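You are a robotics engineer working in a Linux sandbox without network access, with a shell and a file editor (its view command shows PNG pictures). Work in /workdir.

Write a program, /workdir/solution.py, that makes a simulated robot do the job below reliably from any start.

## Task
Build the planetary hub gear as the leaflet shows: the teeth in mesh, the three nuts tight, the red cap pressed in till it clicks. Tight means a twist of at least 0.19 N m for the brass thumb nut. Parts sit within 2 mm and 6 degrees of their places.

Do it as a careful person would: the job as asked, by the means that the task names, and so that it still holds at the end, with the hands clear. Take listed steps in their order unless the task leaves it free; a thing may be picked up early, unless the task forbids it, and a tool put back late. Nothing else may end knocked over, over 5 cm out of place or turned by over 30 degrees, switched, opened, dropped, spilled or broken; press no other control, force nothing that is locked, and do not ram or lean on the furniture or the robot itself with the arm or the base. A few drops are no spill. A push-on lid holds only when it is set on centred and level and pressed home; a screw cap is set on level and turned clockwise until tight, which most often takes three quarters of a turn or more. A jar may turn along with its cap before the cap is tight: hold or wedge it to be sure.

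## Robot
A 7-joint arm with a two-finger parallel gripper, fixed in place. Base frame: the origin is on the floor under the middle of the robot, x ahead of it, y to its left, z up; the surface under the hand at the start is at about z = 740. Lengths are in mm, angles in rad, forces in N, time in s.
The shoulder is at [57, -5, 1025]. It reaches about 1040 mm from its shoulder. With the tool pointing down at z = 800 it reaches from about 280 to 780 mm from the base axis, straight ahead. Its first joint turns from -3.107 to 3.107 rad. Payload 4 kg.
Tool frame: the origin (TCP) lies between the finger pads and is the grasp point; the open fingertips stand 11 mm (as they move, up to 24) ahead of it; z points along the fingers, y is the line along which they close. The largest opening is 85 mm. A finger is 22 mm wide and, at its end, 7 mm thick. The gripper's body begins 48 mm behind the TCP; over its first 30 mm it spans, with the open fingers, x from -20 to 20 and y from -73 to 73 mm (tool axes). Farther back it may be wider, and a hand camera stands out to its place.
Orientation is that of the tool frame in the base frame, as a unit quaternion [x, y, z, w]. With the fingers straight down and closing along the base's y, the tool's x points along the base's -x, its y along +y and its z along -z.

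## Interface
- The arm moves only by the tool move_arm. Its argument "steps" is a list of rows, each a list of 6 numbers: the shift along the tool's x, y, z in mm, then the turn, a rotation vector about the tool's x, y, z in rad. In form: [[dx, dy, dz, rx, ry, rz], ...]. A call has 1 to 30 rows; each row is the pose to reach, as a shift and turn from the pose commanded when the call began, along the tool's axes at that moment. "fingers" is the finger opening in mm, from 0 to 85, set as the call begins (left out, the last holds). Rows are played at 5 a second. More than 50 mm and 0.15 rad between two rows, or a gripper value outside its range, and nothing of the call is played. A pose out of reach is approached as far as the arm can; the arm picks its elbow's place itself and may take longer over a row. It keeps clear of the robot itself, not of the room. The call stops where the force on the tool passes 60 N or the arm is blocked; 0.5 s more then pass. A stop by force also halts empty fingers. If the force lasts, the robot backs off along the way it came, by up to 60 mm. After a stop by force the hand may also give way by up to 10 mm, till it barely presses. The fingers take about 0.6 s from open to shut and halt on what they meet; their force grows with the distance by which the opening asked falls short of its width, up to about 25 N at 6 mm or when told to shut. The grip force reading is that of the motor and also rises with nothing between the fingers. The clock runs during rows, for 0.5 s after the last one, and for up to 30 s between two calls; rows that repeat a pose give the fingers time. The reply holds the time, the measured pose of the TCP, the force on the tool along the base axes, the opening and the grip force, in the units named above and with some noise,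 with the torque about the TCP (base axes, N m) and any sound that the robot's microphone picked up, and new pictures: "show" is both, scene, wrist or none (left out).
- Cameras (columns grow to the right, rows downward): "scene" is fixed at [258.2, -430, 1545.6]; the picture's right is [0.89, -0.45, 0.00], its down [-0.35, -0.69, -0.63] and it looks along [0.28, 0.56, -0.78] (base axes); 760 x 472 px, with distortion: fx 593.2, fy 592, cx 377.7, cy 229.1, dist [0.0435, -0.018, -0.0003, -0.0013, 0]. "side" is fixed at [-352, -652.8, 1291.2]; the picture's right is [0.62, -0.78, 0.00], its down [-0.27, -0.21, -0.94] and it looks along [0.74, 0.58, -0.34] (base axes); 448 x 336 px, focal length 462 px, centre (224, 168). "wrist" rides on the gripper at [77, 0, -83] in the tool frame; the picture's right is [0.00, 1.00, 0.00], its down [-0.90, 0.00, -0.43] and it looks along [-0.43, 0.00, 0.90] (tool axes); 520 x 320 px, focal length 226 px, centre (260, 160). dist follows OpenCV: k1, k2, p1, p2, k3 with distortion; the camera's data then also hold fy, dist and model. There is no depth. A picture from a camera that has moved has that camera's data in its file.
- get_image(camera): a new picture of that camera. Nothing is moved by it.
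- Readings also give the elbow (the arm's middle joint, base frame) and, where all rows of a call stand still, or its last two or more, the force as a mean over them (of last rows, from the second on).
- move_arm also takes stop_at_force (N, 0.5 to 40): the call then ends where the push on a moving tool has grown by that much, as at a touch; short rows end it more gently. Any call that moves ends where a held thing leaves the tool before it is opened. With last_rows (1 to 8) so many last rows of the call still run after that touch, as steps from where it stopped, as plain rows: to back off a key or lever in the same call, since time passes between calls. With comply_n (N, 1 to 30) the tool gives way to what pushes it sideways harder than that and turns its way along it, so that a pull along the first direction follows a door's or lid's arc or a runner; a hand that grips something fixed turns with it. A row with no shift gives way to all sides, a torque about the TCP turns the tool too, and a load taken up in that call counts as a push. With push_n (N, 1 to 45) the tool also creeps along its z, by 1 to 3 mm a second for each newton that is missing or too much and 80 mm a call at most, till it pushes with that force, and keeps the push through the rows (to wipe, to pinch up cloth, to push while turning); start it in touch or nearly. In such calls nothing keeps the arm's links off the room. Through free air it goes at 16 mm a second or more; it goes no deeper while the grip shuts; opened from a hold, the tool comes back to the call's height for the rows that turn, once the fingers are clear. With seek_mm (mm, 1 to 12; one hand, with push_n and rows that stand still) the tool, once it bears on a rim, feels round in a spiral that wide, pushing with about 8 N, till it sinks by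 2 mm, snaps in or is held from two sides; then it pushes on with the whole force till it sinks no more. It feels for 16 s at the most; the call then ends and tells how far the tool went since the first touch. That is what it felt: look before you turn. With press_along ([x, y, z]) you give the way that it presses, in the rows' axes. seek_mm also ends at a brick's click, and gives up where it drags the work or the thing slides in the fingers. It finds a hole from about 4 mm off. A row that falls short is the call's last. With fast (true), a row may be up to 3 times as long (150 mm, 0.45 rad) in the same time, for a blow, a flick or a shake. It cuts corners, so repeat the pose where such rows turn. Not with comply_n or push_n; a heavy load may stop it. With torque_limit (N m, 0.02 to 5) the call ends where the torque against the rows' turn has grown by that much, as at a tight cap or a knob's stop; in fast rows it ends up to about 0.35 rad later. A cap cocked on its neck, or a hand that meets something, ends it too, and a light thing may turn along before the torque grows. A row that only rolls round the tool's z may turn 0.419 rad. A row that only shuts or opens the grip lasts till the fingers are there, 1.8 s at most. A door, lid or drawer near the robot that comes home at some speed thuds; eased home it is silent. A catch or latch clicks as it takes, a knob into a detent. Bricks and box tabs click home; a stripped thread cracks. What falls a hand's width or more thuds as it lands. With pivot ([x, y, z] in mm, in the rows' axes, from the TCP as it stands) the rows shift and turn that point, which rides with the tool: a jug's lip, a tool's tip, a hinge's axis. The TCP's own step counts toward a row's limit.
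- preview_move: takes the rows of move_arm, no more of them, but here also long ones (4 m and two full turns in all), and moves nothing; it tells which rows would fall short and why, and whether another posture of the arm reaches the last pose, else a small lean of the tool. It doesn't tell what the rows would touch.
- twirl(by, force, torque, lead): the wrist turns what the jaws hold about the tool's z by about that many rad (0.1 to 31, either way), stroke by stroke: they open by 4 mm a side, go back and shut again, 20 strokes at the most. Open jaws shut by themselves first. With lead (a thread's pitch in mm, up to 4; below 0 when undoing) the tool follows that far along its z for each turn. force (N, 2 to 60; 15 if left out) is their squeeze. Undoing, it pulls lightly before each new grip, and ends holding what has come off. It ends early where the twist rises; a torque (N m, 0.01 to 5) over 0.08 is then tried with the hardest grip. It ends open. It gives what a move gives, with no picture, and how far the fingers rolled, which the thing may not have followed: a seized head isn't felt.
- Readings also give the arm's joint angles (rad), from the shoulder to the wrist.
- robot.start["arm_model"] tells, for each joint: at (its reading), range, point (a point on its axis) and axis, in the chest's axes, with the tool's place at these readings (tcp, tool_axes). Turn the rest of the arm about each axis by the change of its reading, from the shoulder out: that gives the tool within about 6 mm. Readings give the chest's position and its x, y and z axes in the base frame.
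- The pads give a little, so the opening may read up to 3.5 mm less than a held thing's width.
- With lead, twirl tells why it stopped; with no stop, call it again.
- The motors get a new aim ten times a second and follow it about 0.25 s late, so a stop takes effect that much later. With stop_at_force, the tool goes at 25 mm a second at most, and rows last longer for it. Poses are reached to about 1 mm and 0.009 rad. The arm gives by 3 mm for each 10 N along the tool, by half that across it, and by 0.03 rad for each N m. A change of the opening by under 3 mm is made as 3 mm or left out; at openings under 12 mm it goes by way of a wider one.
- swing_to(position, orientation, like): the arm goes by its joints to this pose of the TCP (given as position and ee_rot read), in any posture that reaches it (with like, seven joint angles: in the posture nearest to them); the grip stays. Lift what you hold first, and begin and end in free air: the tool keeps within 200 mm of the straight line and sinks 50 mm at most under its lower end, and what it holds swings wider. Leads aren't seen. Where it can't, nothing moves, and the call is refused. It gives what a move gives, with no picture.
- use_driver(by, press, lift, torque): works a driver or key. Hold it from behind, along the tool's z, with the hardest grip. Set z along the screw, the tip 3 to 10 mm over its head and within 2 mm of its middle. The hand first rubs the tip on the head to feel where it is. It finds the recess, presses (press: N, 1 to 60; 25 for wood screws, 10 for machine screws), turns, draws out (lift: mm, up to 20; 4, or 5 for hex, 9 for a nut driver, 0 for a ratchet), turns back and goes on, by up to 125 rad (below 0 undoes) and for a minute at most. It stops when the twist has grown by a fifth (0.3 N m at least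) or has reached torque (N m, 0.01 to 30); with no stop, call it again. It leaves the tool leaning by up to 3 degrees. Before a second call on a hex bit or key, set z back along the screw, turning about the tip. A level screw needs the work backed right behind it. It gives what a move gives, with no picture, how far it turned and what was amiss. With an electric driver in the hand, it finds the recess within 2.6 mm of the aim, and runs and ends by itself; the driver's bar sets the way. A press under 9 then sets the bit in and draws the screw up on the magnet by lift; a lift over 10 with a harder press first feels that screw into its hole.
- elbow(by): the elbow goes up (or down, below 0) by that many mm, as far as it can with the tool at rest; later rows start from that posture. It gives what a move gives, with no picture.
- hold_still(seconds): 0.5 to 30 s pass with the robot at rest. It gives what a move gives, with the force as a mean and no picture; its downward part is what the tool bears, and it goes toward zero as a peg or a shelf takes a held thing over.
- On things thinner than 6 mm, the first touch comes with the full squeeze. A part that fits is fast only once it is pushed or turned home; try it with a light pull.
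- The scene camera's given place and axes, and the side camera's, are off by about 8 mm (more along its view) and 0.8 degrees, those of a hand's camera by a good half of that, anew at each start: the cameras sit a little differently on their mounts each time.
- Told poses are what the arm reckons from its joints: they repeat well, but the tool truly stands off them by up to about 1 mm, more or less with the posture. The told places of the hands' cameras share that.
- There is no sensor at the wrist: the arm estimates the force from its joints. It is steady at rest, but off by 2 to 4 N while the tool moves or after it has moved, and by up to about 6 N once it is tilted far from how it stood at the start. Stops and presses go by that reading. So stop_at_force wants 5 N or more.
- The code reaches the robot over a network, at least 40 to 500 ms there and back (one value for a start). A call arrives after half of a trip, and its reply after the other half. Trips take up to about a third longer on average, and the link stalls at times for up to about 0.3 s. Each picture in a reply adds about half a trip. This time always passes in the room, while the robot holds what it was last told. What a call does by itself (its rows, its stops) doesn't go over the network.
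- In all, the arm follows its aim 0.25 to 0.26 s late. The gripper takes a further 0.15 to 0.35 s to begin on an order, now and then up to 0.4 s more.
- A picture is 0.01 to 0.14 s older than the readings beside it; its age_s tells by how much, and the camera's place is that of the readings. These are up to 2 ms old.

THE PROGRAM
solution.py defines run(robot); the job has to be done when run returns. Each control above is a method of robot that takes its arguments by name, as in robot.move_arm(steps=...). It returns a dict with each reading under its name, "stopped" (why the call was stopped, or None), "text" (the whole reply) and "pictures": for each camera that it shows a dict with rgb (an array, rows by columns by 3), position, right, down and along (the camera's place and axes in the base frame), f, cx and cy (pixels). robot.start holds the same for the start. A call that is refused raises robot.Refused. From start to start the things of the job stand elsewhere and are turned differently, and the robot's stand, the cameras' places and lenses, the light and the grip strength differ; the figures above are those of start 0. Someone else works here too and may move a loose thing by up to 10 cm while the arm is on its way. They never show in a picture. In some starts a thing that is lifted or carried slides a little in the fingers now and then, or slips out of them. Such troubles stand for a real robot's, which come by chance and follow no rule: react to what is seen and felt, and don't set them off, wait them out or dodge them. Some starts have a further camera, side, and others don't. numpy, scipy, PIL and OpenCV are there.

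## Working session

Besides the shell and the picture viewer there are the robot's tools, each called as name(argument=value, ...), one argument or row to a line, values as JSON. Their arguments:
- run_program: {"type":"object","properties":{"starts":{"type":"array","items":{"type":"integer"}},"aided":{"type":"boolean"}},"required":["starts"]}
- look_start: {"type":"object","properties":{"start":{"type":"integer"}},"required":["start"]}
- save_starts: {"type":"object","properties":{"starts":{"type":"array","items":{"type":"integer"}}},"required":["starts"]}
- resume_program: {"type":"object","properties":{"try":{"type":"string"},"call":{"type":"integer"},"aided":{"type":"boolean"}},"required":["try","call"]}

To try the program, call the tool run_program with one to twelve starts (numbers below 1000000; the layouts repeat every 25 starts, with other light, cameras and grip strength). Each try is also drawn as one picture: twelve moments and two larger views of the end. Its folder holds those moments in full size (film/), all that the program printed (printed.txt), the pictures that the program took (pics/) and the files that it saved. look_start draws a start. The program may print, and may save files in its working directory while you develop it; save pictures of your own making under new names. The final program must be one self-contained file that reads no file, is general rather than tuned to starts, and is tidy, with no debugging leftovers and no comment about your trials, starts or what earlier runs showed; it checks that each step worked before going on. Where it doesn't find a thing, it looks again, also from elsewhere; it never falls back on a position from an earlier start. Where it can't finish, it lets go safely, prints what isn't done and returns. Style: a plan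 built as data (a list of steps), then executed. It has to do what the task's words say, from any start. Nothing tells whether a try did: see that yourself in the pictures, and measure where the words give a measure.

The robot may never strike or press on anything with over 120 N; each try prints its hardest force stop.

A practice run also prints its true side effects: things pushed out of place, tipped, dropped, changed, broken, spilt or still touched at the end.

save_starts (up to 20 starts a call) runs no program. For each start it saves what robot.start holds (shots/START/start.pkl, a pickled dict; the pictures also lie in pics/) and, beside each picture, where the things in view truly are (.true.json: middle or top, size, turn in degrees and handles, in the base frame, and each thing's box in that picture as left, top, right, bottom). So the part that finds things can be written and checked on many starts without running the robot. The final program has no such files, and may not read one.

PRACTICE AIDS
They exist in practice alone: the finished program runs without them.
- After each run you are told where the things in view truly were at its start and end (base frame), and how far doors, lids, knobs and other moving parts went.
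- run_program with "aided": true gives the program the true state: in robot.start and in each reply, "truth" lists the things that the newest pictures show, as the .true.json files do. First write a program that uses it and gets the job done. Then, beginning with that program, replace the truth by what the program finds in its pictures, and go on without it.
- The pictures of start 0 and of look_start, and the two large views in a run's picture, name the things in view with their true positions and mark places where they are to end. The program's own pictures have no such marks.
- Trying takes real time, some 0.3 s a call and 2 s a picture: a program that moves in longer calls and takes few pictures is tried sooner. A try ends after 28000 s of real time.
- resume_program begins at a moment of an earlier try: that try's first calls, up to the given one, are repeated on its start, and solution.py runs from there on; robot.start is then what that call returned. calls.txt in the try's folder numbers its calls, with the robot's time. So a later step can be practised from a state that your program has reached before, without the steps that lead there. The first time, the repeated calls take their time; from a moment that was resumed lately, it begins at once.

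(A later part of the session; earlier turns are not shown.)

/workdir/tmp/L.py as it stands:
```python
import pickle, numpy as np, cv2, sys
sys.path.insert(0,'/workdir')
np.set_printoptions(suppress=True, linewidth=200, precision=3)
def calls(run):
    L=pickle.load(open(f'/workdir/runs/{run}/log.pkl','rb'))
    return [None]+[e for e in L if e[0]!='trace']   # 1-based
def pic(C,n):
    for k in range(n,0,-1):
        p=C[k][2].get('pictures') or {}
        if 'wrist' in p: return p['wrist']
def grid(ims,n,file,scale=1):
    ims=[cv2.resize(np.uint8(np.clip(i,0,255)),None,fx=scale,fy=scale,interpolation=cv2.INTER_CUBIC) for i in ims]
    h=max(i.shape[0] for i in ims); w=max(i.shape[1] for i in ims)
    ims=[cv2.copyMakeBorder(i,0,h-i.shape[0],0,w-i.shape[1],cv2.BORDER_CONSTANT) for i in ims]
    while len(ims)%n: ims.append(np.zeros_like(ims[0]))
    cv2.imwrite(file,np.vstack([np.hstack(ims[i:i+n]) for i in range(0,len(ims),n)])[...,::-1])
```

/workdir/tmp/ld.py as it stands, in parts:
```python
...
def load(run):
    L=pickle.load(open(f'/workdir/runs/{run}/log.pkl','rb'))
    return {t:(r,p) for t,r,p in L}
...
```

View /workdir/start0/pics/000_scene.png

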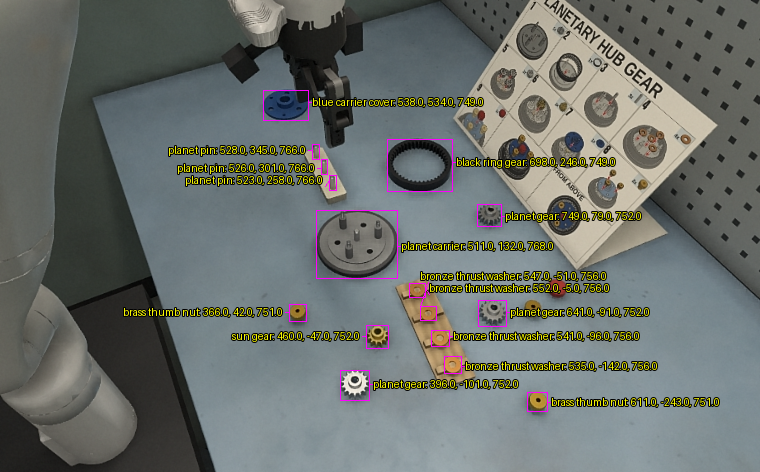

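```bash
cd /workdir && grep -v "^\[[0-9]*\] \(stroke\|inhand\|carrier \[\)" runs/010_start2/trace.txt | cut -c1-190 | head -150
```

```text
[0] STEP carrier 0 t 0.0 cpu 0.6
[19] stock carrier2.3@450,172
[32] calib [  2.33    3.19  -10.41   -0.001   0.004   0.002 454.354 163.628   1.85  740.337  -0.036   0.109] 0.08197020058278726
[34] calib [  2.3171   2.9707 -10.0687  -0.0011   0.0038   0.0027 454.378  163.6313   1.8498 739.6     -0.0293   0.2245] 0.08944751854310243
[34] stock nut2.2@523,-77 planet2.1@647,77 nut2.6@514,-140 nut2.2@623,-229 planet1.2@874,31 washer1.9@602,-37 washer1.8@594,-83 washer1.8@609,8 washer1.8@586,-128 ring2.1@730,345 pin1.8@514,
[34] STEP ring 0 t 73.0 cpu 5.2
[36] measure ring [740.02 341.5   -0.01] [ 9.7 -4. ] 1.0 0.85
[39] grip ring [-0.53 55.36 30.82] 12.0 21.7 [-0.7, 0.4, 1.3] 0.79 0.0
[41] STOPPED stopped in row 4: the held thing left the tool; the commanded pose is now the measured one
[41] TROUBLE a move ended early (stopped in row 4: the held thing left the tool; the commanded pose is now the measured one)
[42] TROUBLE the ring slipped out of the fingers
[42] STEP ring 0 t 91.6 cpu 5.4
[61] stock sun1.4@589,30 nut2.6@521,-77 nut2.3@623,-229 planet1.9@679,-160 washer1.9@592,-82 washer1.9@609,9 washer1.8@585,-128 planet1.3@872,161 nut2.4@515,-141 planet2.1@647,77 washer1.9@6
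[63] measure ring [728.54 337.79   0.01] [10.3 -6.1] 1.0 0.8
[66] grip ring [ 0.47 55.8  29.59] 12.4 21.3 [-2.5, 0.9, 0.2] 0.53 0.0
[71] lowered ring 4.91 [-0.45  0.94] [-0.3, 1.3, -0.2]
[72] seek [439.4 218.8 784.1] [-3.6, 3.8, 1.1] 
[74] lowered ring 2.81 [0.15 0.94] [-3.0, 2.4, -0.1]
[75] seek [439.2 219.2 780.8] [-4.2, 6.4, 4.2] , 1.0]]
[77] lowered ring -0.49 [1.15 0.44] [-4.2, 3.5, 2.1]
[80] reaim [ 1.6 -3.4 -0.1] 0.006 [0.8, 0.1, 0.4]
[83] ringtop 30.9
[85] ringtop 30.9
[87] seat ring 0 [ 0.12 -0.65] 0.57
[87] STEP pin 0 t 210.6 cpu 8.8
[89] measure pin [513.09 316.31   0.  ] [-2.5  0.5] 1.0 1.0
[92] grip pin [ 0.2   0.04 54.5 ] 10.0 22.4 [-0.4, 1.9, 1.0] -0.0 0.0
[97] lowered pin -0.3 [-0.16  0.19] [-0.6, 0.0, 5.3]
[101] seat pin 0 [ 1.03 -0.36] 0.7
[101] STEP pin 1 t 235.7 cpu 9.1
[103] measure pin [534.5  354.84   0.  ] [-2.2  0.4] 1.0 1.0
[106] grip pin [ 0.32  0.12 55.  ] 10.0 22.0 [0.8, -0.1, -0.6] -0.0 0.0
[111] lowered pin -0.5 [-0.05  0.07] [-0.4, 1.0, 2.3]
[115] seat pin 1 [-0.21 -1.09] 0.7
[115] STEP pin 2 t 261.5 cpu 9.3
[117] measure pin [555.67 393.32   0.  ] [-2.1  0.2] 1.0 1.0
[120] grip pin [-0.25 -0.05 55.7 ] 10.0 22.2 [0.0, 1.3, 1.2] -0.0 0.0
[125] lowered pin 10.5 [-0.02  0.15] [0.0, 0.1, 0.8]
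[126] seek [486.9 155.9 794.3] [1.0, -3.8, 10.8] , 1.0]]
[128] lowered pin -4.1 [-1.42  0.25] [3.9, -3.7, -1.5]
[131] reaim [-1.9  1.3 -2.2] 0.019 [-1.0, 1.8, 0.3]
[134] seat pin 2 [ 0.62 -0.11] 1.0
[134] STEP washer 0 t 309.8 cpu 9.6
[136] measure washer [592.36 -81.87  -0.  ] [0.1 0.1] 1.0 1.0
[139] grip washer [ 0.14 -0.31 21.4 ] 26.0 22.0 [-1.2, 0.0, 0.9] -0.02 0.0
[144] lowered washer -2.1 [-0.01  0.3 ] [-0.6, 0.5, 0.6]
[148] seat washer 0 [0.53 0.04] 0.65
[148] STEP washer 1 t 335.9 cpu 9.9
[150] measure washer [608.54   8.53  -0.  ] [-0.2 -0.5] 0.99 1.0
[153] grip washer [ 0.42 -0.45 20.8 ] 26.0 21.8 [-0.6, 1.0, 1.0] -0.19 0.0
[158] lowered washer -2.0 [-0.18  0.63] [1.0, 1.4, 1.5]
[162] seat washer 1 [-0.56 -0.68] 0.59
[162] STEP washer 2 t 361.8 cpu 10.2
[164] measure washer [600.41 -36.79  -0.  ] [-1.3  0.7] 1.0 1.0
[167] grip washer [-0.48 -0.17 21.5 ] 26.0 21.6 [-0.2, 0.3, 0.6] -0.11 0.0
[172] lowered washer -2.2 [ 0.07 -0.01] [-0.6, 1.6, 1.5]
[176] seat washer 2 [ 0.39 -0.53] 0.7
[176] STEP washer 3 t 387.5 cpu 10.5
[178] measure washer [ 584.07 -127.21    0.  ] [-0.5  0.8] 1.0 1.0
[181] grip washer [ 0.52 -0.13 21.6 ] 26.0 21.9 [0.8, -0.1, 1.3] 0.06 0.0
[186] lowered washer -1.4 [ 0.13 -0.05] [-0.3, 1.7, 0.7]
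[190] seat washer 3 [-0.07 -0.12] 0.82
[190] STEP planet 0 t 413.8 cpu 10.8
[192] measure planet [760.47 -44.97  -0.15] [-2.  1.] 0.96 0.86
[195] grip planet [ 0.18  0.16 41.  ] 20.0 21.5 [-0.6, 3.4, 2.1] -0.0 0.0
[198] ringphase -2.69 0.74
[201] lowered planet -0.2 [0.03 0.04] [-1.5, 0.3, 3.1]
[205] seat planet 0 [-0.12 -0.21] 0.77
[205] STEP planet 1 t 444.5 cpu 11.1
[207] measure planet [645.92  77.09  -0.09] [-0.6  0.5] 0.96 0.88
[210] grip planet [-0.28 -0.08 40.1 ] 20.0 21.8 [-0.9, 0.5, 2.6] -0.0 0.0
[213] ringphase -2.44 0.85
[216] lowered planet -0.0 [-0.02  0.13] [-1.5, 0.5, 2.8]
[220] seat planet 1 [-0.25 -0.2 ] 0.81
[220] STEP planet 2 t 473.6 cpu 11.3
[222] measure planet [ 678.17 -159.19   -0.16] [-0.9  0.4] 0.96 0.87
[225] grip planet [ 0.19  0.6  39.8 ] 19.6 22.2 [-0.5, 0.4, 1.4] -0.0 0.0
[228] ringphase -2.81 0.76
[231] lowered planet -0.0 [0.32 0.13] [-1.1, 1.3, 3.7]
[235] seat planet 2 [-0.14 -0.47] 0.85
[235] STEP sun 0 t 504.2 cpu 11.5
[237] measure sun [722.73 158.52   0.08] [ 0.6 -0.1] 1.0 0.8
[240] grip sun [ 0.07  0.19 40.  ] 18.8 21.5 [-0.1, 0.3, 1.6] 0.0 0.0
[243] planetphase 12.5 0.87
[243] planetphase 11.9 0.91
[243] planetphase 12.7 0.72
[245] lowered sun -0.1 [0.2  0.21] [0.1, 2.0, 5.5]
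[249] seat sun 0 [ 0.3  -0.12] 1.0
[249] STEP cover 0 t 532.6 cpu 11.8
[251] measure cover [693.48 539.01   0.98] [-0.5 -0.7] 0.96 1.0
[254] grip cover [-9.73 -0.27 31.07] 34.8 21.7 [-0.7, 1.1, 0.5] 0.0 0.44999999999999996
[261] measure cover [470.79 470.05   1.13] [0.8 0. ] 0.95 1.0
[264] grip cover [ 0.08  0.18 30.6 ] 34.8 21.8 [0.2, 0.8, 0.6] 0.0 0.0
[269] lowered cover -0.4 [0.6 0.5] [0.7, -0.4, 0.3]
[273] seat cover 0 [0.27 0.11] 0.84
[273] STEP nut 0 t 583.7 cpu 12.4
[275] measure nut [520.89 -76.51  -0.  ] [0.1 0.8] 1.0 1.0
[278] grip nut [-0.17 -0.15 38.3 ] 24.8 21.4 [0.2, 1.2, 2.2] -0.0 0.0
[283] on stud 54.0 -3.0 3.0
[286] pull True 53.6 0.0 [-1.1, 0.3, 1.2]
[296] tighten False 0.699 -0.06 -0.03 -0.06
[302] tighten True 0.101 -0.26 -0.03 0.0
[308] tighten False 0.699 -0.04 0.04 0.02
[310] nuttop 75.4
[312] seat nut 0 [-1.55 -1.04] 0.74
[312] STEP nut 1 t 672.2 cpu 12.8
[314] measure nut [ 513.69 -139.28    0.  ] [-0.9  1.7] 1.0 1.0
[317] grip nut [ 0.22  0.03 38.8 ] 24.4 22.0 [-0.2, 2.3, 0.0] -0.0 0.0
[322] on stud 54.2 -3.0 3.0
[325] pull True 53.8 0.0 [1.2, 1.4, 0.9]
[337] tighten False 0.699 0.01 -0.09 -0.09
[343] tighten False 0.699 0.12 -0.17 -0.18
[349] tighten False 0.699 0.05 0.04 0.01
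[351] nuttop 74.8
[353] seat nut 1 [-1.03 -0.73] 0.8
[353] STEP nut 2 t 777.0 cpu 13.4
[355] measure nut [ 622.48 -229.37   -0.  ] [-0.8 -0.2] 1.0 1.0
[358] grip nut [ 0.72 -0.28 37.5 ] 24.4 21.8 [-0.6, 0.3, 2.9] 0.0 0.0
[363] on stud 54.2 -3.0 3.0
[366] pull True 53.7 0.0 [0.8, 4.9, 1.8]
[382] tighten True 0.456 -0.12 0.17 0.17
[388] tighten False 0.699 -0.01 0.13 0.15
[394] tighten False 0.699 0.02 -0.02 -0.01
[396] nuttop 72.5
[398] seat nut 2 [-0.2  -0.08] 0.99
[398] STEP cap 0 t 916.4 cpu 14.0
[400] measure cap [ 743.05 -234.28    0.  ] [-0.9 -0.5] 1.0 1.0
[403] grip cap [-3.29  0.12 33.38] 29.6 21.2 [-0.3, 1.9, 2.4] 0.0 0.15
[410] measure cap [670.06 -90.55   0.  ] [ 0.1 -0.6] 1.0 1.0
[413] grip cap [-0.22  0.39 32.6 ] 29.6 21.5 [1.0, 0.7, 0.4] 0.0 0.0
[418] lowered cap 5.0 [-0.46 -0.14] [1.0, 0.3, 2.0]
[419] seek [455.5 166.2 828.8] [3.9, 4.8, 8.5] 
[421] lowered cap 2.3 [-0.16  1.76] [2.3, 5.1, 8.9]
[424] reaim [-3.6 -3.5 -2.2] 0.016 [-2.1, 1.1, 0.5]
[427] captop 73.2 []
[428] SOUND snap
[428] press 16 72.0 ['snap', 'snap']
[430] seat cap 0 [0.64 0.68] 0.7
```

View /workdir/tmp/g.png

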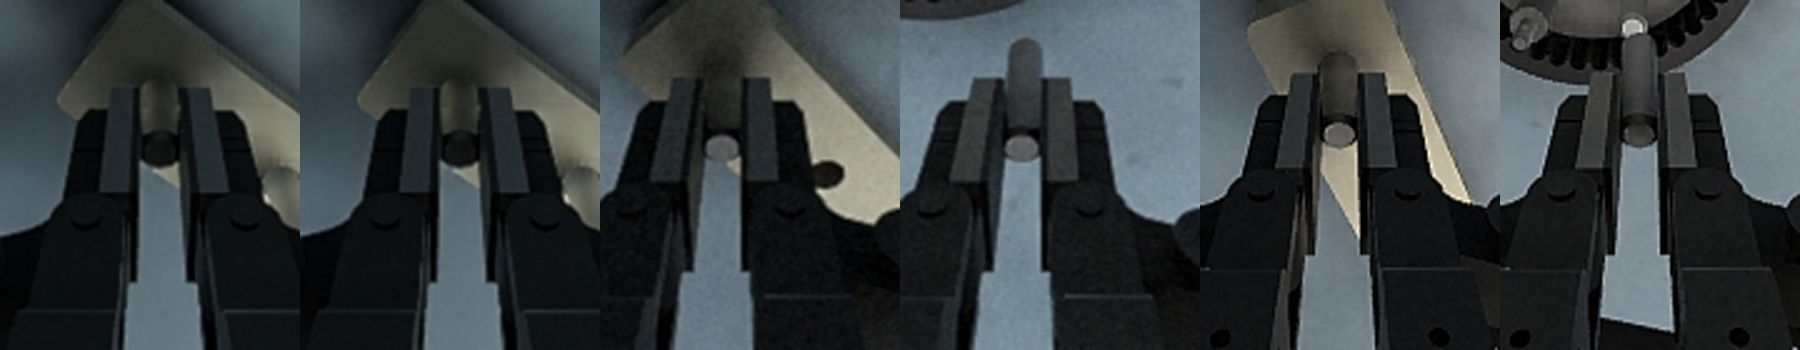

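```bash
cd /workdir && grep -l "left the tool" runs/*/trace.txt; for f in runs/010_start7 runs/010_start16 runs/010_start18 runs/012_start11 runs/005_start16 runs/006_start16 runs/004_start7 runs/004_start18; do echo == $f; grep -B2 "STOPPED.*left the tool" $f/trace.txt | cut -c1-150; done 2>/dev/null | head -80; cat runs/010_start16/printed.txt | tail -5; ls runs/010_start16
```

```text
runs/010_start1/trace.txt
runs/010_start10/trace.txt
runs/010_start13/trace.txt
runs/010_start16/trace.txt
runs/010_start18/trace.txt
runs/010_start2/trace.txt
runs/010_start6/trace.txt
runs/010_start7/trace.txt
runs/011_start1/trace.txt
runs/012_start0/trace.txt
runs/012_start11/trace.txt
runs/012_start12/trace.txt
runs/012_start14/trace.txt
runs/012_start15/trace.txt
runs/012_start2/trace.txt
runs/012_start5/trace.txt
runs/012_start9/trace.txt
runs/013_start0/trace.txt
== runs/010_start7
[46] grip ring [ -8.65 -56.12  31.47] 12.4 23.0 [-1.4, -0.7, -1.1] -0.01 0.44999999999999996
[46] inhand ring [ 0.9  -0.54] 0.0 0.9 12.4
[48] STOPPED stopped in row 5: the held thing left the tool; the commanded pose is now the measured one
--
[299] grip cover [ 0.44  0.05 29.4 ] 34.8 22.7 [1.0, -0.5, -0.2] -0.0 0.0
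[299] inhand cover [-0.02 -0.08] 0.4 0.76 34.8
[301] STOPPED stopped in row 7: the held thing left the tool; the commanded pose is now the measured one
--
[340] grip nut [-0.41 -0.01 38.  ] 24.8 22.9 [1.2, 0.1, -1.1] -0.0 0.0
[340] inhand nut [-0.21 -0.1 ] 0.0 0.92 24.8
[341] STOPPED stopped in row 5: the held thing left the tool; the commanded pose is now the measured one
--
[347] grip nut [ 0.29  0.29 38.1 ] 24.8 23.0 [0.9, 0.5, 0.3] -0.0 0.0
[347] inhand nut [ 0.15 -0.26] -0.0 0.71 24.8
[349] STOPPED stopped in row 5: the held thing left the tool; the commanded pose is now the measured one
== runs/010_start16
[300] grip nut [-4.62  0.01 39.25] 24.8 33.0 [1.0, -0.6, 1.0] 0.0 0.15
[300] inhand nut [-0.26  0.1 ] 0.0 0.85 24.8
[302] STOPPED stopped in row 4: the held thing left the tool; the commanded pose is now the measured one
== runs/010_start18
[80] grip pin [-0.15  0.27 54.7 ] 10.1 29.3 [1.1, 0.9, 0.6] 0.0 0.0
[80] inhand pin [-0.34 -0.31] 0.0 0.5 10.1
[82] STOPPED stopped in row 7: the held thing left the tool; the commanded pose is now the measured one
== runs/012_start11
[62] VIEW washer [397. -67.]
[64] measure washer [396.95 -67.29  -0.  ] [-0.1 -0.3] 1.0 1.0
[68] STOPPED stopped in row 4: the held thing left the tool; the commanded pose is now the measured one
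--
[89] VIEW washer [656. -52.]
[91] measure washer [656.57 -52.09   0.  ] [ 0.6 -0.1] 1.0 1.0
[95] STOPPED stopped in row 3: the held thing left the tool; the commanded pose is now the measured one
--
[160] grip nut [-0.44  0.01 38.  ] 24.9 42.2 [-1.2, -0.7, -0.9] 0.0 0.0
[160] inhand nut [0.36 0.01] -0.0 0.49 24.9
[162] STOPPED stopped in row 5: the held thing left the tool; the commanded pose is now the measured one
== runs/005_start16
== runs/006_start16
== runs/004_start7
== runs/004_start18
['[377] STEP nut 2 t 660.1 cpu 11.8']
[371] TROUBLE the fingers missed the nut
[377] TROUBLE the fingers missed the nut
[383] TROUBLE the fingers missed the nut
calls.txt
film
film.png
log.pkl
pics
printed.txt
solution.py
states.pkl
trace.txt
```

```bash
cd /workdir/tmp && python3 - <<'E'
import pickle,collections
d=pickle.load(open('fall.pkl','rb'))
for x in d:
    if x['kind'] in('nut','sun','cap','planet') and (len(x['views'])>1): print(x['run'],x['kind'],x['truth'],len(x['views']))
print(collections.Counter((x['kind'],len(x['views'])) for x in d))
E
cat ../shots/0/pics/*scene*.true.json | python3 -c "
import json,sys
d=json.load(sys.stdin)
for t in (d if isinstance(d,list) else d['things']): print(t)
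" | cut -c1-250 | head -20
```

```text
012_start0 sun ([371.0, 183.0, 752.0], 180, -33.0) 4
012_start11 nut ([647.0, 132.0, 752.0], 90, -2.0) 4
012_start11 nut ([361.0, 206.0, 752.0], 90, -140.0) 4
012_start15 nut ([651.0, 185.0, 752.0], 90, 160.0) 4
012_start15 nut ([651.0, 185.0, 752.0], 90, 160.0) 4
012_start5 nut ([548.0, -391.0, 750.0], 66, -161.0) 4
Counter({('planet', 1): 24, ('washer', 4): 20, ('nut', 1): 17, ('pin', 4): 15, ('sun', 1): 11, ('cap', 1): 7, ('nut', 4): 5, ('washer', 1): 3, ('sun', 4): 1})
{'name': 'planet carrier', 'centre': [511.0, 132.0, 768.0], 'size': [140.0, 140.0, 56.0], 'yaw': -166.0, 'tilt': 0, 'foot_top_z': [740.0, 796.0], 'box': [316, 210, 397, 278]}
{'name': 'black ring gear', 'centre': [698.0, 246.0, 749.0], 'size': [123.0, 124.0, 19.0], 'yaw': 121.0, 'tilt': 0, 'foot_top_z': [740.0, 759.0], 'box': [387, 139, 452, 191]}
{'name': 'planet pin', 'centre': [528.0, 345.0, 766.0], 'size': [10.0, 10.0, 44.0], 'yaw': -94.0, 'tilt': 0, 'foot_top_z': [744.0, 788.0], 'box': [312, 144, 319, 159]}
{'name': 'planet gear', 'centre': [641.0, -91.0, 752.0], 'size': [41.0, 41.0, 24.0], 'yaw': 18.0, 'tilt': 0, 'foot_top_z': [740.0, 764.0], 'box': [478, 300, 506, 326]}
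{'name': 'planet pin', 'centre': [526.0, 301.0, 766.0], 'size': [10.0, 10.0, 44.0], 'yaw': -94.0, 'tilt': 0, 'foot_top_z': [744.0, 788.0], 'box': [321, 159, 327, 174]}
{'name': 'planet gear', 'centre': [396.0, -101.0, 752.0], 'size': [41.0, 41.0, 24.0], 'yaw': 76.0, 'tilt': 0, 'foot_top_z': [740.0, 764.0], 'box': [340, 370, 369, 400]}
{'name': 'planet pin', 'centre': [523.0, 258.0, 766.0], 'size': [10.0, 10.0, 44.0], 'yaw': -94.0, 'tilt': 0, 'foot_top_z': [744.0, 788.0], 'box': [329, 175, 336, 190]}
{'name': 'planet gear', 'centre': [749.0, 79.0, 752.0], 'size': [41.0, 41.0, 24.0], 'yaw': -56.0, 'tilt': 0, 'foot_top_z': [740.0, 764.0], 'box': [477, 204, 501, 226]}
{'name': 'bronze thrust washer', 'centre': [552.0, -5.0, 756.0], 'size': [26.0, 26.0, 2.0], 'yaw': -97.0, 'tilt': 0, 'foot_top_z': [755.0, 757.0], 'box': [409, 283, 425, 297]}
{'name': 'bronze thrust washer', 'centre': [547.0, -51.0, 756.0], 'size': [26.0, 26.0, 2.0], 'yaw': -97.0, 'tilt': 0, 'foot_top_z': [755.0, 757.0], 'box': [420, 306, 436, 320]}
{'name': 'bronze thrust washer', 'centre': [541.0, -96.0, 756.0], 'size': [26.0, 26.0, 2.0], 'yaw': -97.0, 'tilt': 0, 'foot_top_z': [755.0, 757.0], 'box': [431, 330, 449, 346]}
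{'name': 'bronze thrust washer', 'centre': [535.0, -142.0, 756.0], 'size': [26.0, 26.0, 2.0], 'yaw': -97.0, 'tilt': 0, 'foot_top_z': [755.0, 757.0], 'box': [444, 356, 461, 373]}
{'name': 'sun gear', 'centre': [460.0, -47.0, 752.0], 'size': [34.0, 34.0, 24.0], 'yaw': -65.0, 'tilt': 0, 'foot_top_z': [740.0, 764.0], 'box': [366, 325, 388, 348]}
{'name': 'blue carrier cover', 'centre': [538.0, 534.0, 749.0], 'size': [94.0, 94.0, 18.0], 'yaw': 93.0, 'tilt': 0, 'foot_top_z': [740.0, 758.0], 'box': [263, 90, 308, 120]}
{'name': 'brass thumb nut', 'centre': [366.0, 42.0, 751.0], 'size': [25.0, 25.0, 22.0], 'yaw': -156.0, 'tilt': 0, 'foot_top_z': [740.0, 762.0], 'box': [289, 304, 306, 321]}
{'name': 'brass thumb nut', 'centre': [611.0, -243.0, 751.0], 'size': [25.0, 25.0, 22.0], 'yaw': -176.0, 'tilt': 0, 'foot_top_z': [740.0, 762.0], 'box': [527, 392, 547, 411]}
```

```bash
cd /workdir && cut -c1-420 runs/014_start2/trace.txt; cut -c1-260 runs/013_start0/trace.txt | head -30
```

```text
[4] stroke False 6.0 24.0 6.1 0.03
[6] stroke False 6.0 24.0 19.3 0.1
[8] stroke False 6.0 24.0 19.6 0.19
[10] stroke False 6.0 24.0 19.4 -0.08
[12] stroke False 6.0 24.4 20.3 0.09
[16] run down ([420.0, 175.0, 800.0], 76.0, 14.0)
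[17] STOPPED the twist at the wrist rose to the torque asked for
[18] twirl s rolled: 5.829 | strokes: 4 | stopped: the twist at the wrist rose to the torque asked for ([420.0, 175.0, 799.0], 95.0, 14.0)
[21] twirl s rolled: 8.727 | strokes: 6 ([420.0, 175.0, 799.0], 91.0, 14.0)
[47] probe -1 [-0.09, -0.13, -0.02, -0.16, -0.01, 0.11, 0.13, 0.16, -0.03, 0.01, 0.07, 0.0, -0.15, 0.04, 0.38, 0.15, 0.21, -0.06, -0.03, -0.08, 0.11, 0.06] ([420.0, 175.0, 799.0], 90.0, 14.0)
[54] probe -1 [0.01, 0.1, 0.05, 0.22, 0.13, -0.05] ([420.0, 175.0, 799.0], 89.0, 14.0)
[77] probe 1 [-0.03, -0.19, -0.29, -0.39, -0.38, -0.34, -0.28, -0.39, -0.32, -0.29, -0.19, -0.23, -0.08, -0.07, -0.15, 0.06, 0.05, -0.07, -0.04, -0.08, -0.08, 0.01] ([420.0, 175.0, 799.0], 94.0, 14.0)
[8] PINCH 0 24.5 0 z 0.7 1.1 f -0.2 gap 25.2 0.3 25.2 (array([651.,  22., 741.]), 0) shut 0.0 (array([651.,  22., 741.]), 0)
[20] PINCH 8 24.5 0 z 0.5 2.0 f 3.0 gap 23.7 5.9 24.4 (array([651.,  23., 741.]), 0) shut 0.0 (array([651.,  23., 741.]), 0)
[30] STOPPED stopped in row 1: the held thing left the tool; the commanded pose is now the measured one
[32] PINCH 8 22.5 0 z 0.5 0.8 f 2.8 gap 25.2 19.1 16.4 (array([651.,  18., 741.]), 0) shut 0.0 (array([651.,  18., 741.]), 0)
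[44] PINCH 16 24.5 0 z 0.7 0.9 f 7.9 gap 24.7 8.3 24.7 (array([651.,  18., 755.]), 0) shut 24.7 (array([651.,  18., 755.]), 0)
[56] PINCH 16 0 0 z 0.7 0.9 f 6.5 gap 24.7 24.0 24.7 (array([650.,  18., 755.]), 0) shut 24.7 (array([650.,  18., 755.]), 0)
[68] PINCH 4 24.5 0.3 z 0.7 0.7 f 1.8 gap 24.7 5.6 24.7 (array([650.,  17., 754.]), 0) shut 24.7 (array([650.,  17., 754.]), 0)
[80] PINCH 10 24.5 0.3 z 0.5 0.8 f 3.6 gap 24.7 7.0 24.7 (array([650.,  17., 755.]), 1) shut 24.7 (array([650.,  17., 755.]), 1)
[92] PINCH 10 0 0.3 z 0.6 1.0 f 4.1 gap 24.7 23.4 24.7 (array([649.,  18., 755.]), 0) shut 24.7 (array([649.,  18., 755.]), 0)
[104] PINCH 4 24.5 0.7 z 0.5 0.7 f 0.9 gap 25.2 7.2 25.2 (array([648.,  18., 754.]), 0) shut 24.7 (array([648.,  18., 754.]), 0)
[112] STOPPED stopped in row 1: the held thing left the tool; the commanded pose is now the measured one
[116] PINCH 8 22 0.7 z 0.8 0.7 f 4.0 gap 25.2 19.1 25.2 (array([648.,  17., 757.]), 0) shut 24.7 (array([648.,  17., 757.]), 0)
[120] reaim [-0.3 -0.9  2.2] 0.012 [1.4, -0.3, -1.6]
```

```bash
cd /workdir && cat tmp/dev_ring.py; for s in 1 3 6 13; do echo == $s; grep -v "stock\|calib" runs/011_start$s/trace.txt | cut -c1-200; done; grep -h "lowered ring\|ringtop" runs/010_*/trace.txt | awk '{printf "%s %s %s; ", $2,$3,$4}'
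```

```text
def _tr(job, name):
    return [(x["centre"], x.get("tilt")) for x in job.arm.reply.get("truth", []) if name in x["name"]]
def _say(job, tag, name):
    a = job.arm
    trace(tag, a.place, a.gap, a.reply["gripper_force"], a.reply["contact_force"], _tr(job, name))
def _ring_exp(job, _):
    arm = job.arm
    thing, grip = job.find("ring")
    lean = next(l for l in np.arange(0, 1, 0.05) if Pose(np.r_[thing.xy, job.floor + 50], bearing(thing.xy), l).in_reach())
    yaw = bearing(thing.xy)
    ax = attitude(yaw, lean)
    for tips in (5.0,):
        pose = Pose(np.r_[thing.xy, job.floor + tips + 11 * np.sin(lean)] - 14 * ax[:, 2], yaw, lean)
        job.travel(pose.shifted([0, 0, 25]), fingers=66)
        arm.feel(pose.place[2], 8.0, 3.0)
        _say(job, f"down lean {lean:.2f}", "ring")
        for g in (72, 76, 80, 85):
            arm.stay(fingers=g); _say(job, f"open {g}", "ring")
        arm.look()
        arm.send(arm.pose.way_to(pose.shifted([0, 0, 18]), 5.0)); _say(job, "lifted", "ring")
        arm.look()
        arm.send(arm.pose.way_to(pose.shifted([-60, -20, 70]), 45.0, True)); _say(job, "carried", "ring")
        arm.look()
        arm.send(arm.pose.way_to(pose.shifted([0, 0, 12]), 45.0, True)); _say(job, "back", "ring")
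        arm.feel(pose.place[2] - 3, 6.0); _say(job, "set", "ring")
        arm.stay(fingers=66); _say(job, "released", "ring")
        arm.send(arm.pose.way_to(pose.shifted([0, 0, 30]), 15.0))
    KINDS["ring"].grip_z = 1.5
    thing, grip = job.find("ring")
    above = grip.shifted([0, 0, 22])
    arm.go(above.at_height(max(arm.pose.place[2], above.place[2])).drawn_back(), above)
    arm.feel(grip.place[2], 8.0, 3.0)
    arm.look(fingers=0); _say(job, f"wall lean {grip.lean}", "ring")
    arm.send(arm.pose.way_to(grip.shifted([0, 0, 18]), 5.0)); _say(job, "lifted", "ring")
    arm.send(arm.pose.way_to(grip.shifted([-60, -20, 70]), 45.0, True)); _say(job, "carried", "ring")
    arm.look()
    arm.send(arm.pose.way_to(grip.shifted([0, 0, 12]), 45.0, True)); _say(job, "back", "ring")
PLAN[1:] = [Step("ring", 0, _ring_exp)]
== 1
[0] STEP carrier 0 t 0.0 cpu 0.7
[34] STEP ring 0 t 70.7 cpu 3.8
[36] measure ring [721.3  420.6    0.07] [ 9.6 -0.8] 1.0 0.88
[38] down lean 0.25 [719.1 418.6 761.1] 66.4 0.1 [-0.4, 0.5, -0.3] [([721.0, 420.0, 749.0], 0)]
[39] open 72 [719.1 418.6 761.2] 72.5 0.0 [-0.5, 0.6, -0.2] [([721.0, 420.0, 749.0], 0)]
[40] open 76 [719.  418.8 760.4] 75.6 0.0 [0.1, 0.6, -1.4] [([721.0, 420.0, 749.0], 0)]
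[41] open 80 [718.9 418.7 760.2] 80.0 0.1 [-0.1, 0.0, -2.4] [([721.0, 420.0, 749.0], 0)]
[42] open 85 [720.2 419.2 765.4] 85.3 0.1 [0.5, 0.9, 2.4] [([720.0, 420.0, 749.0], 0)]
[44] lifted [718.6 419.1 779.1] 84.8 0.0 [0.8, -0.5, -0.7] [([720.0, 420.0, 749.0], 0)]
[46] carried [658.6 398.6 831.2] 84.8 0.0 [-0.3, -1.0, 0.4] [([720.0, 420.0, 749.0], 0)]
[48] back [718.3 418.9 772.9] 84.8 0.1 [-0.4, 0.4, 1.0] [([720.0, 420.0, 749.0], 0)]
[49] set [718.9 418.5 765.2] 85.3 0.6 [-0.8, -0.4, 1.5] [([720.0, 420.0, 749.0], 0)]
[50] released [718.6 418.9 764. ] 65.9 0.1 [0.8, -0.5, -0.7] [([720.0, 420.0, 749.0], 0)]
[53] measure ring [720.27 420.31  -0.07] [-1.  -0.3] 1.0 0.89
[56] wall lean 0.15 [670.  445.1 767.1] 12.4 21.7 [-0.3, -0.4, -1.3] [([720.0, 420.0, 749.0], 0)]
[57] lifted [669.1 444.3 784.6] 12.4 21.9 [-0.6, -0.4, -6.8] [([720.0, 421.0, 765.0], 1)]
[58] carried [610.6 425.4 837.1] 12.4 21.8 [-0.4, -0.4, -6.1] [([662.0, 402.0, 818.0], 2)]
[60] back [670.5 444.9 779.3] 12.4 21.7 [-0.1, -0.7, -4.6] [([722.0, 422.0, 760.0], 2)]
[61] STOPPED stopped in row 7: the held thing left the tool; the commanded pose is now the measured one
[61] CRASH Traceback (most recent call last): |   File "solution.py", line 1228, in run |     _run(_Spy(robot)) |     ~~~~^^^^^^^^^^^^^ |   File "solution.py", line 1193, in run |     job.arm.go(job.a
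== 3
[0] STEP carrier 0 t 0.0 cpu 0.6
[34] STEP ring 0 t 66.0 cpu 3.5
[36] measure ring [653.57 411.07  -0.02] [5.8 0.6] 1.0 0.89
[38] down lean 0.05 [652.9 411.2 758.1] 66.0 0.1 [1.0, 1.4, -0.3] [([654.0, 412.0, 749.0], 0)]
[39] open 72 [653.  411.3 758.4] 71.9 0.0 [1.0, 1.4, -0.2] [([654.0, 412.0, 749.0], 0)]
[40] open 76 [652.9 411.3 757.9] 75.6 0.1 [1.0, 1.9, -1.9] [([654.0, 412.0, 749.0], 0)]
[41] open 80 [652.7 411.2 757.6] 80.5 0.1 [0.9, 2.5, -1.9] [([653.0, 411.0, 749.0], 0)]
[42] open 85 [653.4 411.6 760.5] 85.5 0.0 [1.7, 2.1, 3.0] [([653.0, 411.0, 749.0], 0)]
[44] lifted [652.4 410.9 776.2] 85.1 0.0 [2.0, 2.3, 1.1] [([653.0, 411.0, 749.0], 0)]
[46] carried [592.9 390.7 828.7] 85.1 0.0 [1.8, 1.9, 2.3] [([653.0, 411.0, 749.0], 0)]
[48] back [652.2 410.5 770.1] 85.1 0.1 [0.6, 2.2, 2.2] [([653.0, 411.0, 749.0], 0)]
[49] set [652.8 410.7 763.6] 85.1 0.0 [1.4, 2.4, 2.7] [([653.0, 411.0, 749.0], 0)]
[50] released [652.8 411.1 763.4] 66.3 0.1 [1.6, 0.2, 0.2] [([653.0, 412.0, 749.0], 0)]
[53] measure ring [652.56 411.    -0.02] [-1.  -0.1] 0.96 0.89
[56] wall lean 0.0 [609.9 446.7 764.5] 11.6 45.4 [0.0, 0.5, 1.2] [([654.0, 413.0, 750.0], 0)]
[57] lifted [609.4 447.5 782. ] 11.6 44.5 [0.4, 2.1, -5.5] [([654.0, 414.0, 766.0], 1)]
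[58] carried [549.7 427.2 835. ] 11.6 44.9 [1.3, -0.3, -3.0] [([594.0, 393.0, 820.0], 0)]
[60] back [610.2 446.6 776.9] 11.6 44.4 [0.9, 1.6, -4.4] [([654.0, 413.0, 762.0], 0)]
== 6
[0] STEP carrier 0 t 0.0 cpu 0.6
[34] STEP ring 0 t 67.3 cpu 3.5
[36] measure ring [676.76 356.02  -0.02] [ 7.  -1.9] 1.0 0.83
[38] down lean 0.00 [676.5 355.9 758.4] 65.5 0.0 [0.6, 1.2, 0.9] [([677.0, 357.0, 749.0], 0)]
[39] open 72 [676.6 356.1 758.1] 72.5 0.1 [0.7, 1.5, 1.5] [([677.0, 357.0, 749.0], 0)]
[40] open 76 [676.8 356.1 758.1] 75.6 0.0 [0.7, 1.5, 0.3] [([677.0, 357.0, 749.0], 0)]
[41] open 80 [676.6 356.1 756.8] 79.5 0.0 [1.1, 1.0, -2.0] [([677.0, 357.0, 749.0], 0)]
[42] open 85 [677.  356.4 760.7] 86.0 0.0 [0.2, 0.1, -0.4] [([677.0, 356.0, 749.0], 0)]
[44] lifted [676.9 356.  776.8] 85.1 0.1 [1.1, -0.9, -2.2] [([677.0, 356.0, 749.0], 0)]
[46] carried [616.3 335.8 828. ] 85.1 0.1 [2.2, -0.1, -3.7] [([677.0, 356.0, 749.0], 0)]
[48] back [676.5 356.3 770.1] 85.1 0.0 [0.9, -1.2, -0.8] [([677.0, 356.0, 749.0], 0)]
[49] set [677.  356.6 763.2] 85.1 0.1 [0.3, 0.0, 1.2] [([677.0, 356.0, 749.0], 0)]
[50] released [676.7 355.4 762.9] 66.1 0.1 [1.9, 0.1, 0.0] [([677.0, 356.0, 749.0], 0)]
[53] measure ring [676.32 355.68  -0.02] [-0.4 -0.3] 1.0 0.83
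[56] wall lean 0.0 [703.8 307.4 765.2] 11.5 19.9 [1.3, 1.0, -0.4] [([677.0, 356.0, 749.0], 0)]
[57] lifted [703.8 308.2 782.7] 11.5 19.0 [0.2, 1.3, -5.8] [([676.0, 357.0, 765.0], 1)]
[58] carried [643.4 286.9 834.7] 11.5 19.7 [2.1, -0.8, -5.9] [([616.0, 335.0, 818.0], 1)]
[60] back [704.4 307.5 776.3] 11.5 20.3 [1.3, -0.8, -5.8] [([677.0, 356.0, 759.0], 1)]
== 13
[0] STEP carrier 0 t 0.0 cpu 0.6
[38] dragged [-33.   -9.5] [-30.9  -8.5   0.1] [5.0, 0.9, -1.2] 10.1
[41] carrier at [699.92 183.67   1.37] 1.0
[41] STEP ring 0 t 88.2 cpu 3.6
[43] measure ring [793.39 444.29  -0.04] [5.  0.1] 1.0 0.81
[45] down lean 0.50 [787.7 440.5 762.3] 65.5 0.2 [1.5, 0.6, -2.0] [([793.0, 444.0, 749.0], 0)]
[46] open 72 [787.8 440.6 763.1] 71.1 0.1 [1.5, 0.5, -2.9] [([793.0, 444.0, 749.0], 0)]
[47] open 76 [787.9 440.6 762.3] 75.6 0.0 [1.6, 0.8, -3.1] [([793.0, 444.0, 749.0], 0)]
[48] open 80 [787.8 441.1 762.2] 80.9 0.1 [1.1, 1.0, -3.6] [([792.0, 443.0, 749.0], 0)]
[49] open 85 [788.7 440.4 763.6] 86.0 0.1 [0.5, -0.4, -2.3] [([792.0, 443.0, 749.0], 0)]
[51] lifted [787.5 441.1 781.1] 85.1 0.1 [0.9, 0.0, -4.6] [([791.0, 443.0, 749.0], 0)]
[53] carried [728.1 421.6 833.1] 85.1 0.0 [1.5, 0.6, -5.0] [([791.0, 443.0, 749.0], 0)]
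[55] back [788.  441.  775.5] 85.1 0.2 [1.1, 0.7, -4.2] [([791.0, 443.0, 749.0], 0)]
[56] set [789.  440.9 766.2] 85.1 0.1 [1.3, 0.5, -1.6] [([791.0, 443.0, 749.0], 0)]
[57] released [787.9 441.1 766.6] 66.4 0.0 [0.8, 1.9, -4.5] [([792.0, 443.0, 749.0], 0)]
[60] measure ring [792.7  442.72  -0.05] [-0.7 -1.6] 1.0 0.78
[63] wall lean 0.44999999999999996 [817.  392.2 768.2] 12.3 21.6 [1.3, 0.9, -2.8] [([793.0, 443.0, 749.0], 0)]
[64] lifted [812.9 391.3 771. ] 12.3 21.9 [2.4, 0.5, -8.0] [([788.0, 442.0, 752.0], 1)]
[65] carried [753.9 370.  831.5] 12.3 21.4 [-0.4, -0.2, -9.5] [([730.0, 420.0, 813.0], 1)]
[67] back [813.4 391.2 768.5] 12.9 22.4 [0.8, 1.2, -7.6] [([789.0, 442.0, 750.0], 0)]
lowered ring -0.25; ringtop 30.9 ; ringtop 31.0 ; lowered ring 0.57; ringtop 31.0 ; ringtop 31.0 ; lowered ring 4.91; lowered ring 2.81; lowered ring -0.49; ringtop 30.9 ; ringtop 30.9 ; lowered ring 2.5; lowered ring -0.7; ringtop 30.8 ; ringtop 30.8 ; lowered ring 1.34; ringtop 31.1 ; ringtop 30.9 ; lowered ring -0.23; ringtop 31.0 ; ringtop 31.1 ; lowered ring 0.15; ringtop 31.0 ; ringtop 30.9 ; lowered ring 0.09; ringtop 30.9 ; ringtop 31.0 ; 
```

```bash
cd /workdir/tmp && python3 - <<'E'
from L import *
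C=calls('014_start2')
for k in range(15,23):
    r=C[k][2]; print(k,C[k][0],C[k][1],{a:b for a,b in r.items() if a not in('pictures','truth','text','chest position','chest axes','elbow')})
E
grep -h "measure" ../runs/010_*/trace.txt ../runs/00[4-6]*/trace.txt 2>/dev/null | python3 -c "
import sys,re
for l in sys.stdin:
    m=re.search(r'measure (\w+) \[.*?\] \[(.*?)\] (\S+) (\S+)',l)
    if m and (float(m[3])<0.7 or float(m[4])<0.5): print(l.strip())
"; python3 -c "
import pickle;s=pickle.load(open('/workdir/shots/0/start.pkl','rb'));print(s['arm_model'])"
```

```text
15 move_arm {'steps': (1, [-0.1994, -0.1166, 0.1226, 0.0018, -0.0009, 0.0006])} {'stopped': None, 't': 692.4, 'position': [421.4, 174.6, 827.6], 'ee_rot': [0.889, 0.459, 0.001, 0.001], 'contact_force': [-0.5, 1.7, 1.2], 'ft_torque': [-0.05, -0.03, -0.01], 'finger_gap': 32.0, 'gripper_force': 0.1, 'joint angles': [-0.293, 0.963, -1.264, 1.943, 1.059, 1.115, -0.48], "joints allow a turn about the tool's z of": [4.712, -3.84]}
16 move_arm {'steps': (1, [0.0, 0.0, 0.0, 0.0, 0.0, 0.0]), 'show': 'wrist'} {'stopped': None, 't': 693.4, 'position': [421.3, 174.7, 827.5], 'ee_rot': [0.889, 0.459, 0.001, 0.001], 'contact_force': [-0.4, 1.7, 1.2], 'mean force': [-0.48, 1.6, 1.21], 'ft_torque': [-0.06, -0.01, -0.01], 'finger_gap': 32.0, 'gripper_force': 0.0, 'joint angles': [-0.293, 0.963, -1.264, 1.943, 1.059, 1.115, -0.48], "joints allow a turn about the tool's z of": [4.712, -3.84]}
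17 twirl {'by': 12, 'force': 20, 'torque': 0.26, 'lead': 1.0} {'stopped': 'the twist at the wrist rose to the torque asked for', 't': 726.8, 'position': [420.0, 175.0, 827.7], 'ee_rot': [-0.564, 0.826, -0.003, 0.001], 'contact_force': [0.6, 1.0, 1.9], 'mean force': [0.76, 1.01, 1.78], 'ft_torque': [0.04, 0.28, -0.07], 'finger_gap': 38.0, 'gripper_force': 0.0, 'joint angles': [0.888, 0.579, 0.614, 1.991, -0.492, 0.717, -1.916], 'fingers rolled': 5.829, 'strokes': 4}
18 move_arm {'steps': (1, [0.0, 0.0, 0.0, 0.0, 0.0, 0.0]), 'show': 'wrist'} {'stopped': None, 't': 727.8, 'position': [420.0, 175.0, 827.7], 'ee_rot': [-0.564, 0.826, -0.003, 0.001], 'contact_force': [0.7, 1.1, 1.8], 'mean force': [0.69, 1.06, 1.78], 'ft_torque': [0.04, 0.29, -0.07], 'finger_gap': 38.0, 'gripper_force': 0.0, 'joint angles': [0.888, 0.579, 0.614, 1.991, -0.492, 0.717, -1.916], "joints allow a turn about the tool's z of": [1.745, -6.283]}
19 move_arm {'steps': (1, [0.3133, -0.4919, 0.7185, -0.0061, -0.0017, -0.0])} {'stopped': None, 't': 729.1, 'position': [419.9, 175.3, 827.2], 'ee_rot': [-0.564, 0.826, -0.001, 0.0], 'contact_force': [-1.4, 0.2, 0.4], 'ft_torque': [0.11, 0.02, -0.12], 'finger_gap': 38.0, 'gripper_force': 0.1, 'joint angles': [0.883, 0.583, 0.611, 1.988, -0.494, 0.723, -1.913], "joints allow a turn about the tool's z of": [1.745, -6.283]}
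20 twirl {'by': 12, 'force': 20, 'torque': 0.26, 'lead': 1.0} {'stopped': None, 't': 798.2, 'position': [418.7, 175.9, 831.1], 'ee_rot': [0.374, 0.927, 0.002, 0.001], 'contact_force': [0.3, 0.0, 0.1], 'mean force': [0.27, -0.14, 0.22], 'ft_torque': [0.25, 0.16, -0.06], 'finger_gap': 37.6, 'gripper_force': 0.2, 'joint angles': [1.194, 1.607, 2.075, 2.004, -1.388, 2.042, -3.067], 'fingers rolled': 8.727, 'strokes': 6}
21 move_arm {'steps': (1, [0.0, 0.0, 0.0, 0.0, 0.0, 0.0]), 'show': 'wrist'} {'stopped': None, 't': 799.2, 'position': [418.7, 175.9, 831.1], 'ee_rot': [0.374, 0.927, 0.002, 0.001], 'contact_force': [0.4, -0.2, 0.2], 'mean force': [0.26, -0.15, 0.22], 'ft_torque': [0.22, 0.17, -0.07], 'finger_gap': 37.6, 'gripper_force': 0.0, 'joint angles': [1.194, 1.607, 2.075, 2.004, -1.388, 2.042, -3.067], "joints allow a turn about the tool's z of": [0.0, -6.283]}
22 move_arm {'steps': (1, [-2.1381, 0.136, 4.1164, 0.0045, 0.0004, -0.0])} {'stopped': None, 't': 800.5, 'position': [420.0, 174.2, 827.1], 'ee_rot': [0.374, 0.927, 0.002, 0.001], 'contact_force': [0.0, 1.2, 2.1], 'ft_torque': [0.27, 0.29, -0.2], 'finger_gap': 37.6, 'gripper_force': 0.0, 'joint angles': [1.19, 1.614, 2.066, 2.005, -1.396, 2.037, -3.063], "joints allow a turn about the tool's z of": [0.0, -6.283]}
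[63] measure ring [594.62  82.56   0.03] [ 1.6 -1.8] 0.34 0.46
[65] measure ring [594.28  82.47   0.03] [ 1.3 -1.9] 0.39 0.36
[86] measure ring [594.62  82.71   0.03] [ 2.5 -0.7] 0.35 0.44
[88] measure ring [593.95  82.63   0.03] [ 1.8 -0.8] 0.39 0.33
[363] measure nut [515.11 200.99  -0.  ] [-0.7  1.5] 0.08 1.0
[365] measure nut [509.85 195.75   0.  ] [-6.  -3.7] 0.14 1.0
[118] measure pin [451.63 345.47  -0.  ] [-3.6  1.1] 0.15 1.0
[120] measure pin [445.75 339.8    0.  ] [-9.5 -4.6] 0.25 1.0
[122] measure pin [465.82 387.22   0.  ] [-3.9  1.3] 0.25 1.0
[124] measure pin [474.33 384.86   0.  ] [ 4.6 -1.1] 0.25 1.0
[126] measure pin [486.59 423.56   0.  ] [ 2.4 -3.9] 0.2 1.0
[128] measure pin [476.32 431.83   0.  ] [-7.8  4.3] 0.15 1.0
[149] measure pin [451.14 346.52   0.  ] [-3.8  1.5] 0.2 1.0
[151] measure pin [446.3  339.46   0.  ] [-8.6 -5.5] 0.2 1.0
[153] measure pin [465.45 386.75   0.  ] [-3.7  0.1] 0.3 1.0
[155] measure pin [468.39 391.52   0.  ] [-0.8  4.9] 0.2 1.0
[157] measure pin [487.69 423.57   0.  ] [ 4.3 -4.7] 0.15 1.0
[159] measure pin [485.11 429.2    0.  ] [1.7 1. ] 0.3 1.0
[182] measure pin [451.81 344.38   0.  ] [-3.4 -0.2] 0.15 1.0
[184] measure pin [448.73 338.57   0.  ] [-6.5 -6. ] 0.2 1.0
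[186] measure pin [465.12 390.43   0.  ] [-4.5  4.3] 0.25 1.0
[188] measure pin [470.55 387.21   0.  ] [0.9 1.1] 0.2 1.0
[190] measure pin [486.13 423.62   0.  ] [ 2.  -4.1] 0.15 1.0
[192] measure pin [482.52 432.62   0.  ] [-1.6  4.9] 0.2 1.0
[213] measure pin [454.41 341.52   0.  ] [-0.6 -3.7] 0.15 1.0
[215] measure pin [457.94 345.1    0.  ] [ 2.9 -0.1] 0.15 1.0
[217] measure pin [466.19 386.51   0.  ] [-3.  -0.3] 0.3 1.0
[219] measure pin [468.67 394.11   0.  ] [-0.5  7.3] 0.2 1.0
[221] measure pin [481.79 425.89   0.  ] [-1.6 -2.6] 0.3 1.0
[223] measure pin [482.67 435.31   0.  ] [-0.7  6.8] 0.2 1.0
[244] measure pin [447.42 352.88   0.  ] [-7.5  7.6] 0.2 1.0
[246] measure pin [454.16 349.38   0.  ] [-0.7  4.1] 0.15 1.0
[248] measure pin [465.89 386.72   0.  ] [-3.5 -0.1] 0.3 1.0
[250] measure pin [470.   387.98   0.  ] [0.6 1.2] 0.15 1.0
[252] measure pin [485.99 423.8    0.  ] [ 2.1 -4.6] 0.2 1.0
[254] measure pin [485.1 429.2   0. ] [1.3 0.8] 0.2 1.0
[275] measure pin [454.53 341.38  -0.  ] [ 0. -4.] 0.15 1.0
[277] measure pin [450.14 338.27   0.  ] [-4.4 -7.1] 0.2 1.0
[279] measure pin [465.73 387.3    0.  ] [-3.3  0.4] 0.25 1.0
[281] measure pin [477.32 385.39   0.  ] [ 8.3 -1.5] 0.15 1.0
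[283] measure pin [481.37 426.4    0.  ] [-2.2 -2. ] 0.2 1.0
[285] measure pin [488.15 427.01   0.  ] [ 4.6 -1.4] 0.15 1.0
[214] measure sun [513.41 128.21   0.02] [ 6.5 -3.9] 0.35 0.22
[216] measure sun [513.93 127.75  -0.03] [ 7.  -4.4] 0.42 0.21
[218] measure sun [506.46  81.18  -0.06] [ 8.2 -7.3] 0.46 0.22
[220] measure sun [506.67  82.53  -0.07] [ 8.4 -5.9] 0.15 0.24
[56] measure pin [602.26 292.96   0.  ] [ 0.7 -0.3] 0.35 1.0
[179] measure planet [645.04 -94.42  -0.11] [0.  8.2] 0.5 0.09
[179] measure planet [ 647.71 -170.77    0.08] [3.8 7.3] 0.35 0.07
{'at': [-0.55065, 0.42638, -1.18141, 1.46573, 0.39357, 1.51041, 2.51868], 'range': [[-3.05433, 3.05433], [-2.19911, 2.19911], [-3.05433, 3.05433], [0.03491, 2.53073], [-3.05433, 3.05433], [-2.04204, 2.04204], [-3.05433, 3.05433]], 'point': [[60.0, 0.0, -128.4], [57.2, -4.6, 0.0], [128.0, -55.5, 191.5], [198.8, -96.2, 385.5], [364.6, 29.9, 375.3], [450.5, 91.6, 368.9], [450.3, 91.7, 201.4]], 'axis': [[0.0, 0.0, 1.0], [0.5233, 0.8522, 0.0], [-0.3524, 0.2164, -0.9105], [-0.5191, 0.7643, 0.3826], [-0.8113, -0.5815, 0.0607], [-0.5826, 0.8128, -0.0002], [0.0001, 0.0004, 1.0]], 'slides': [False, False, False, False, False, False, False], 'tcp': [450.3, 91.6, 59.4], 'tool_axes': [[-1.0, 0.001, 0.0001], [0.001, 1.0, -0.0004], [-0.0001, -0.0004, -1.0]]}
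```

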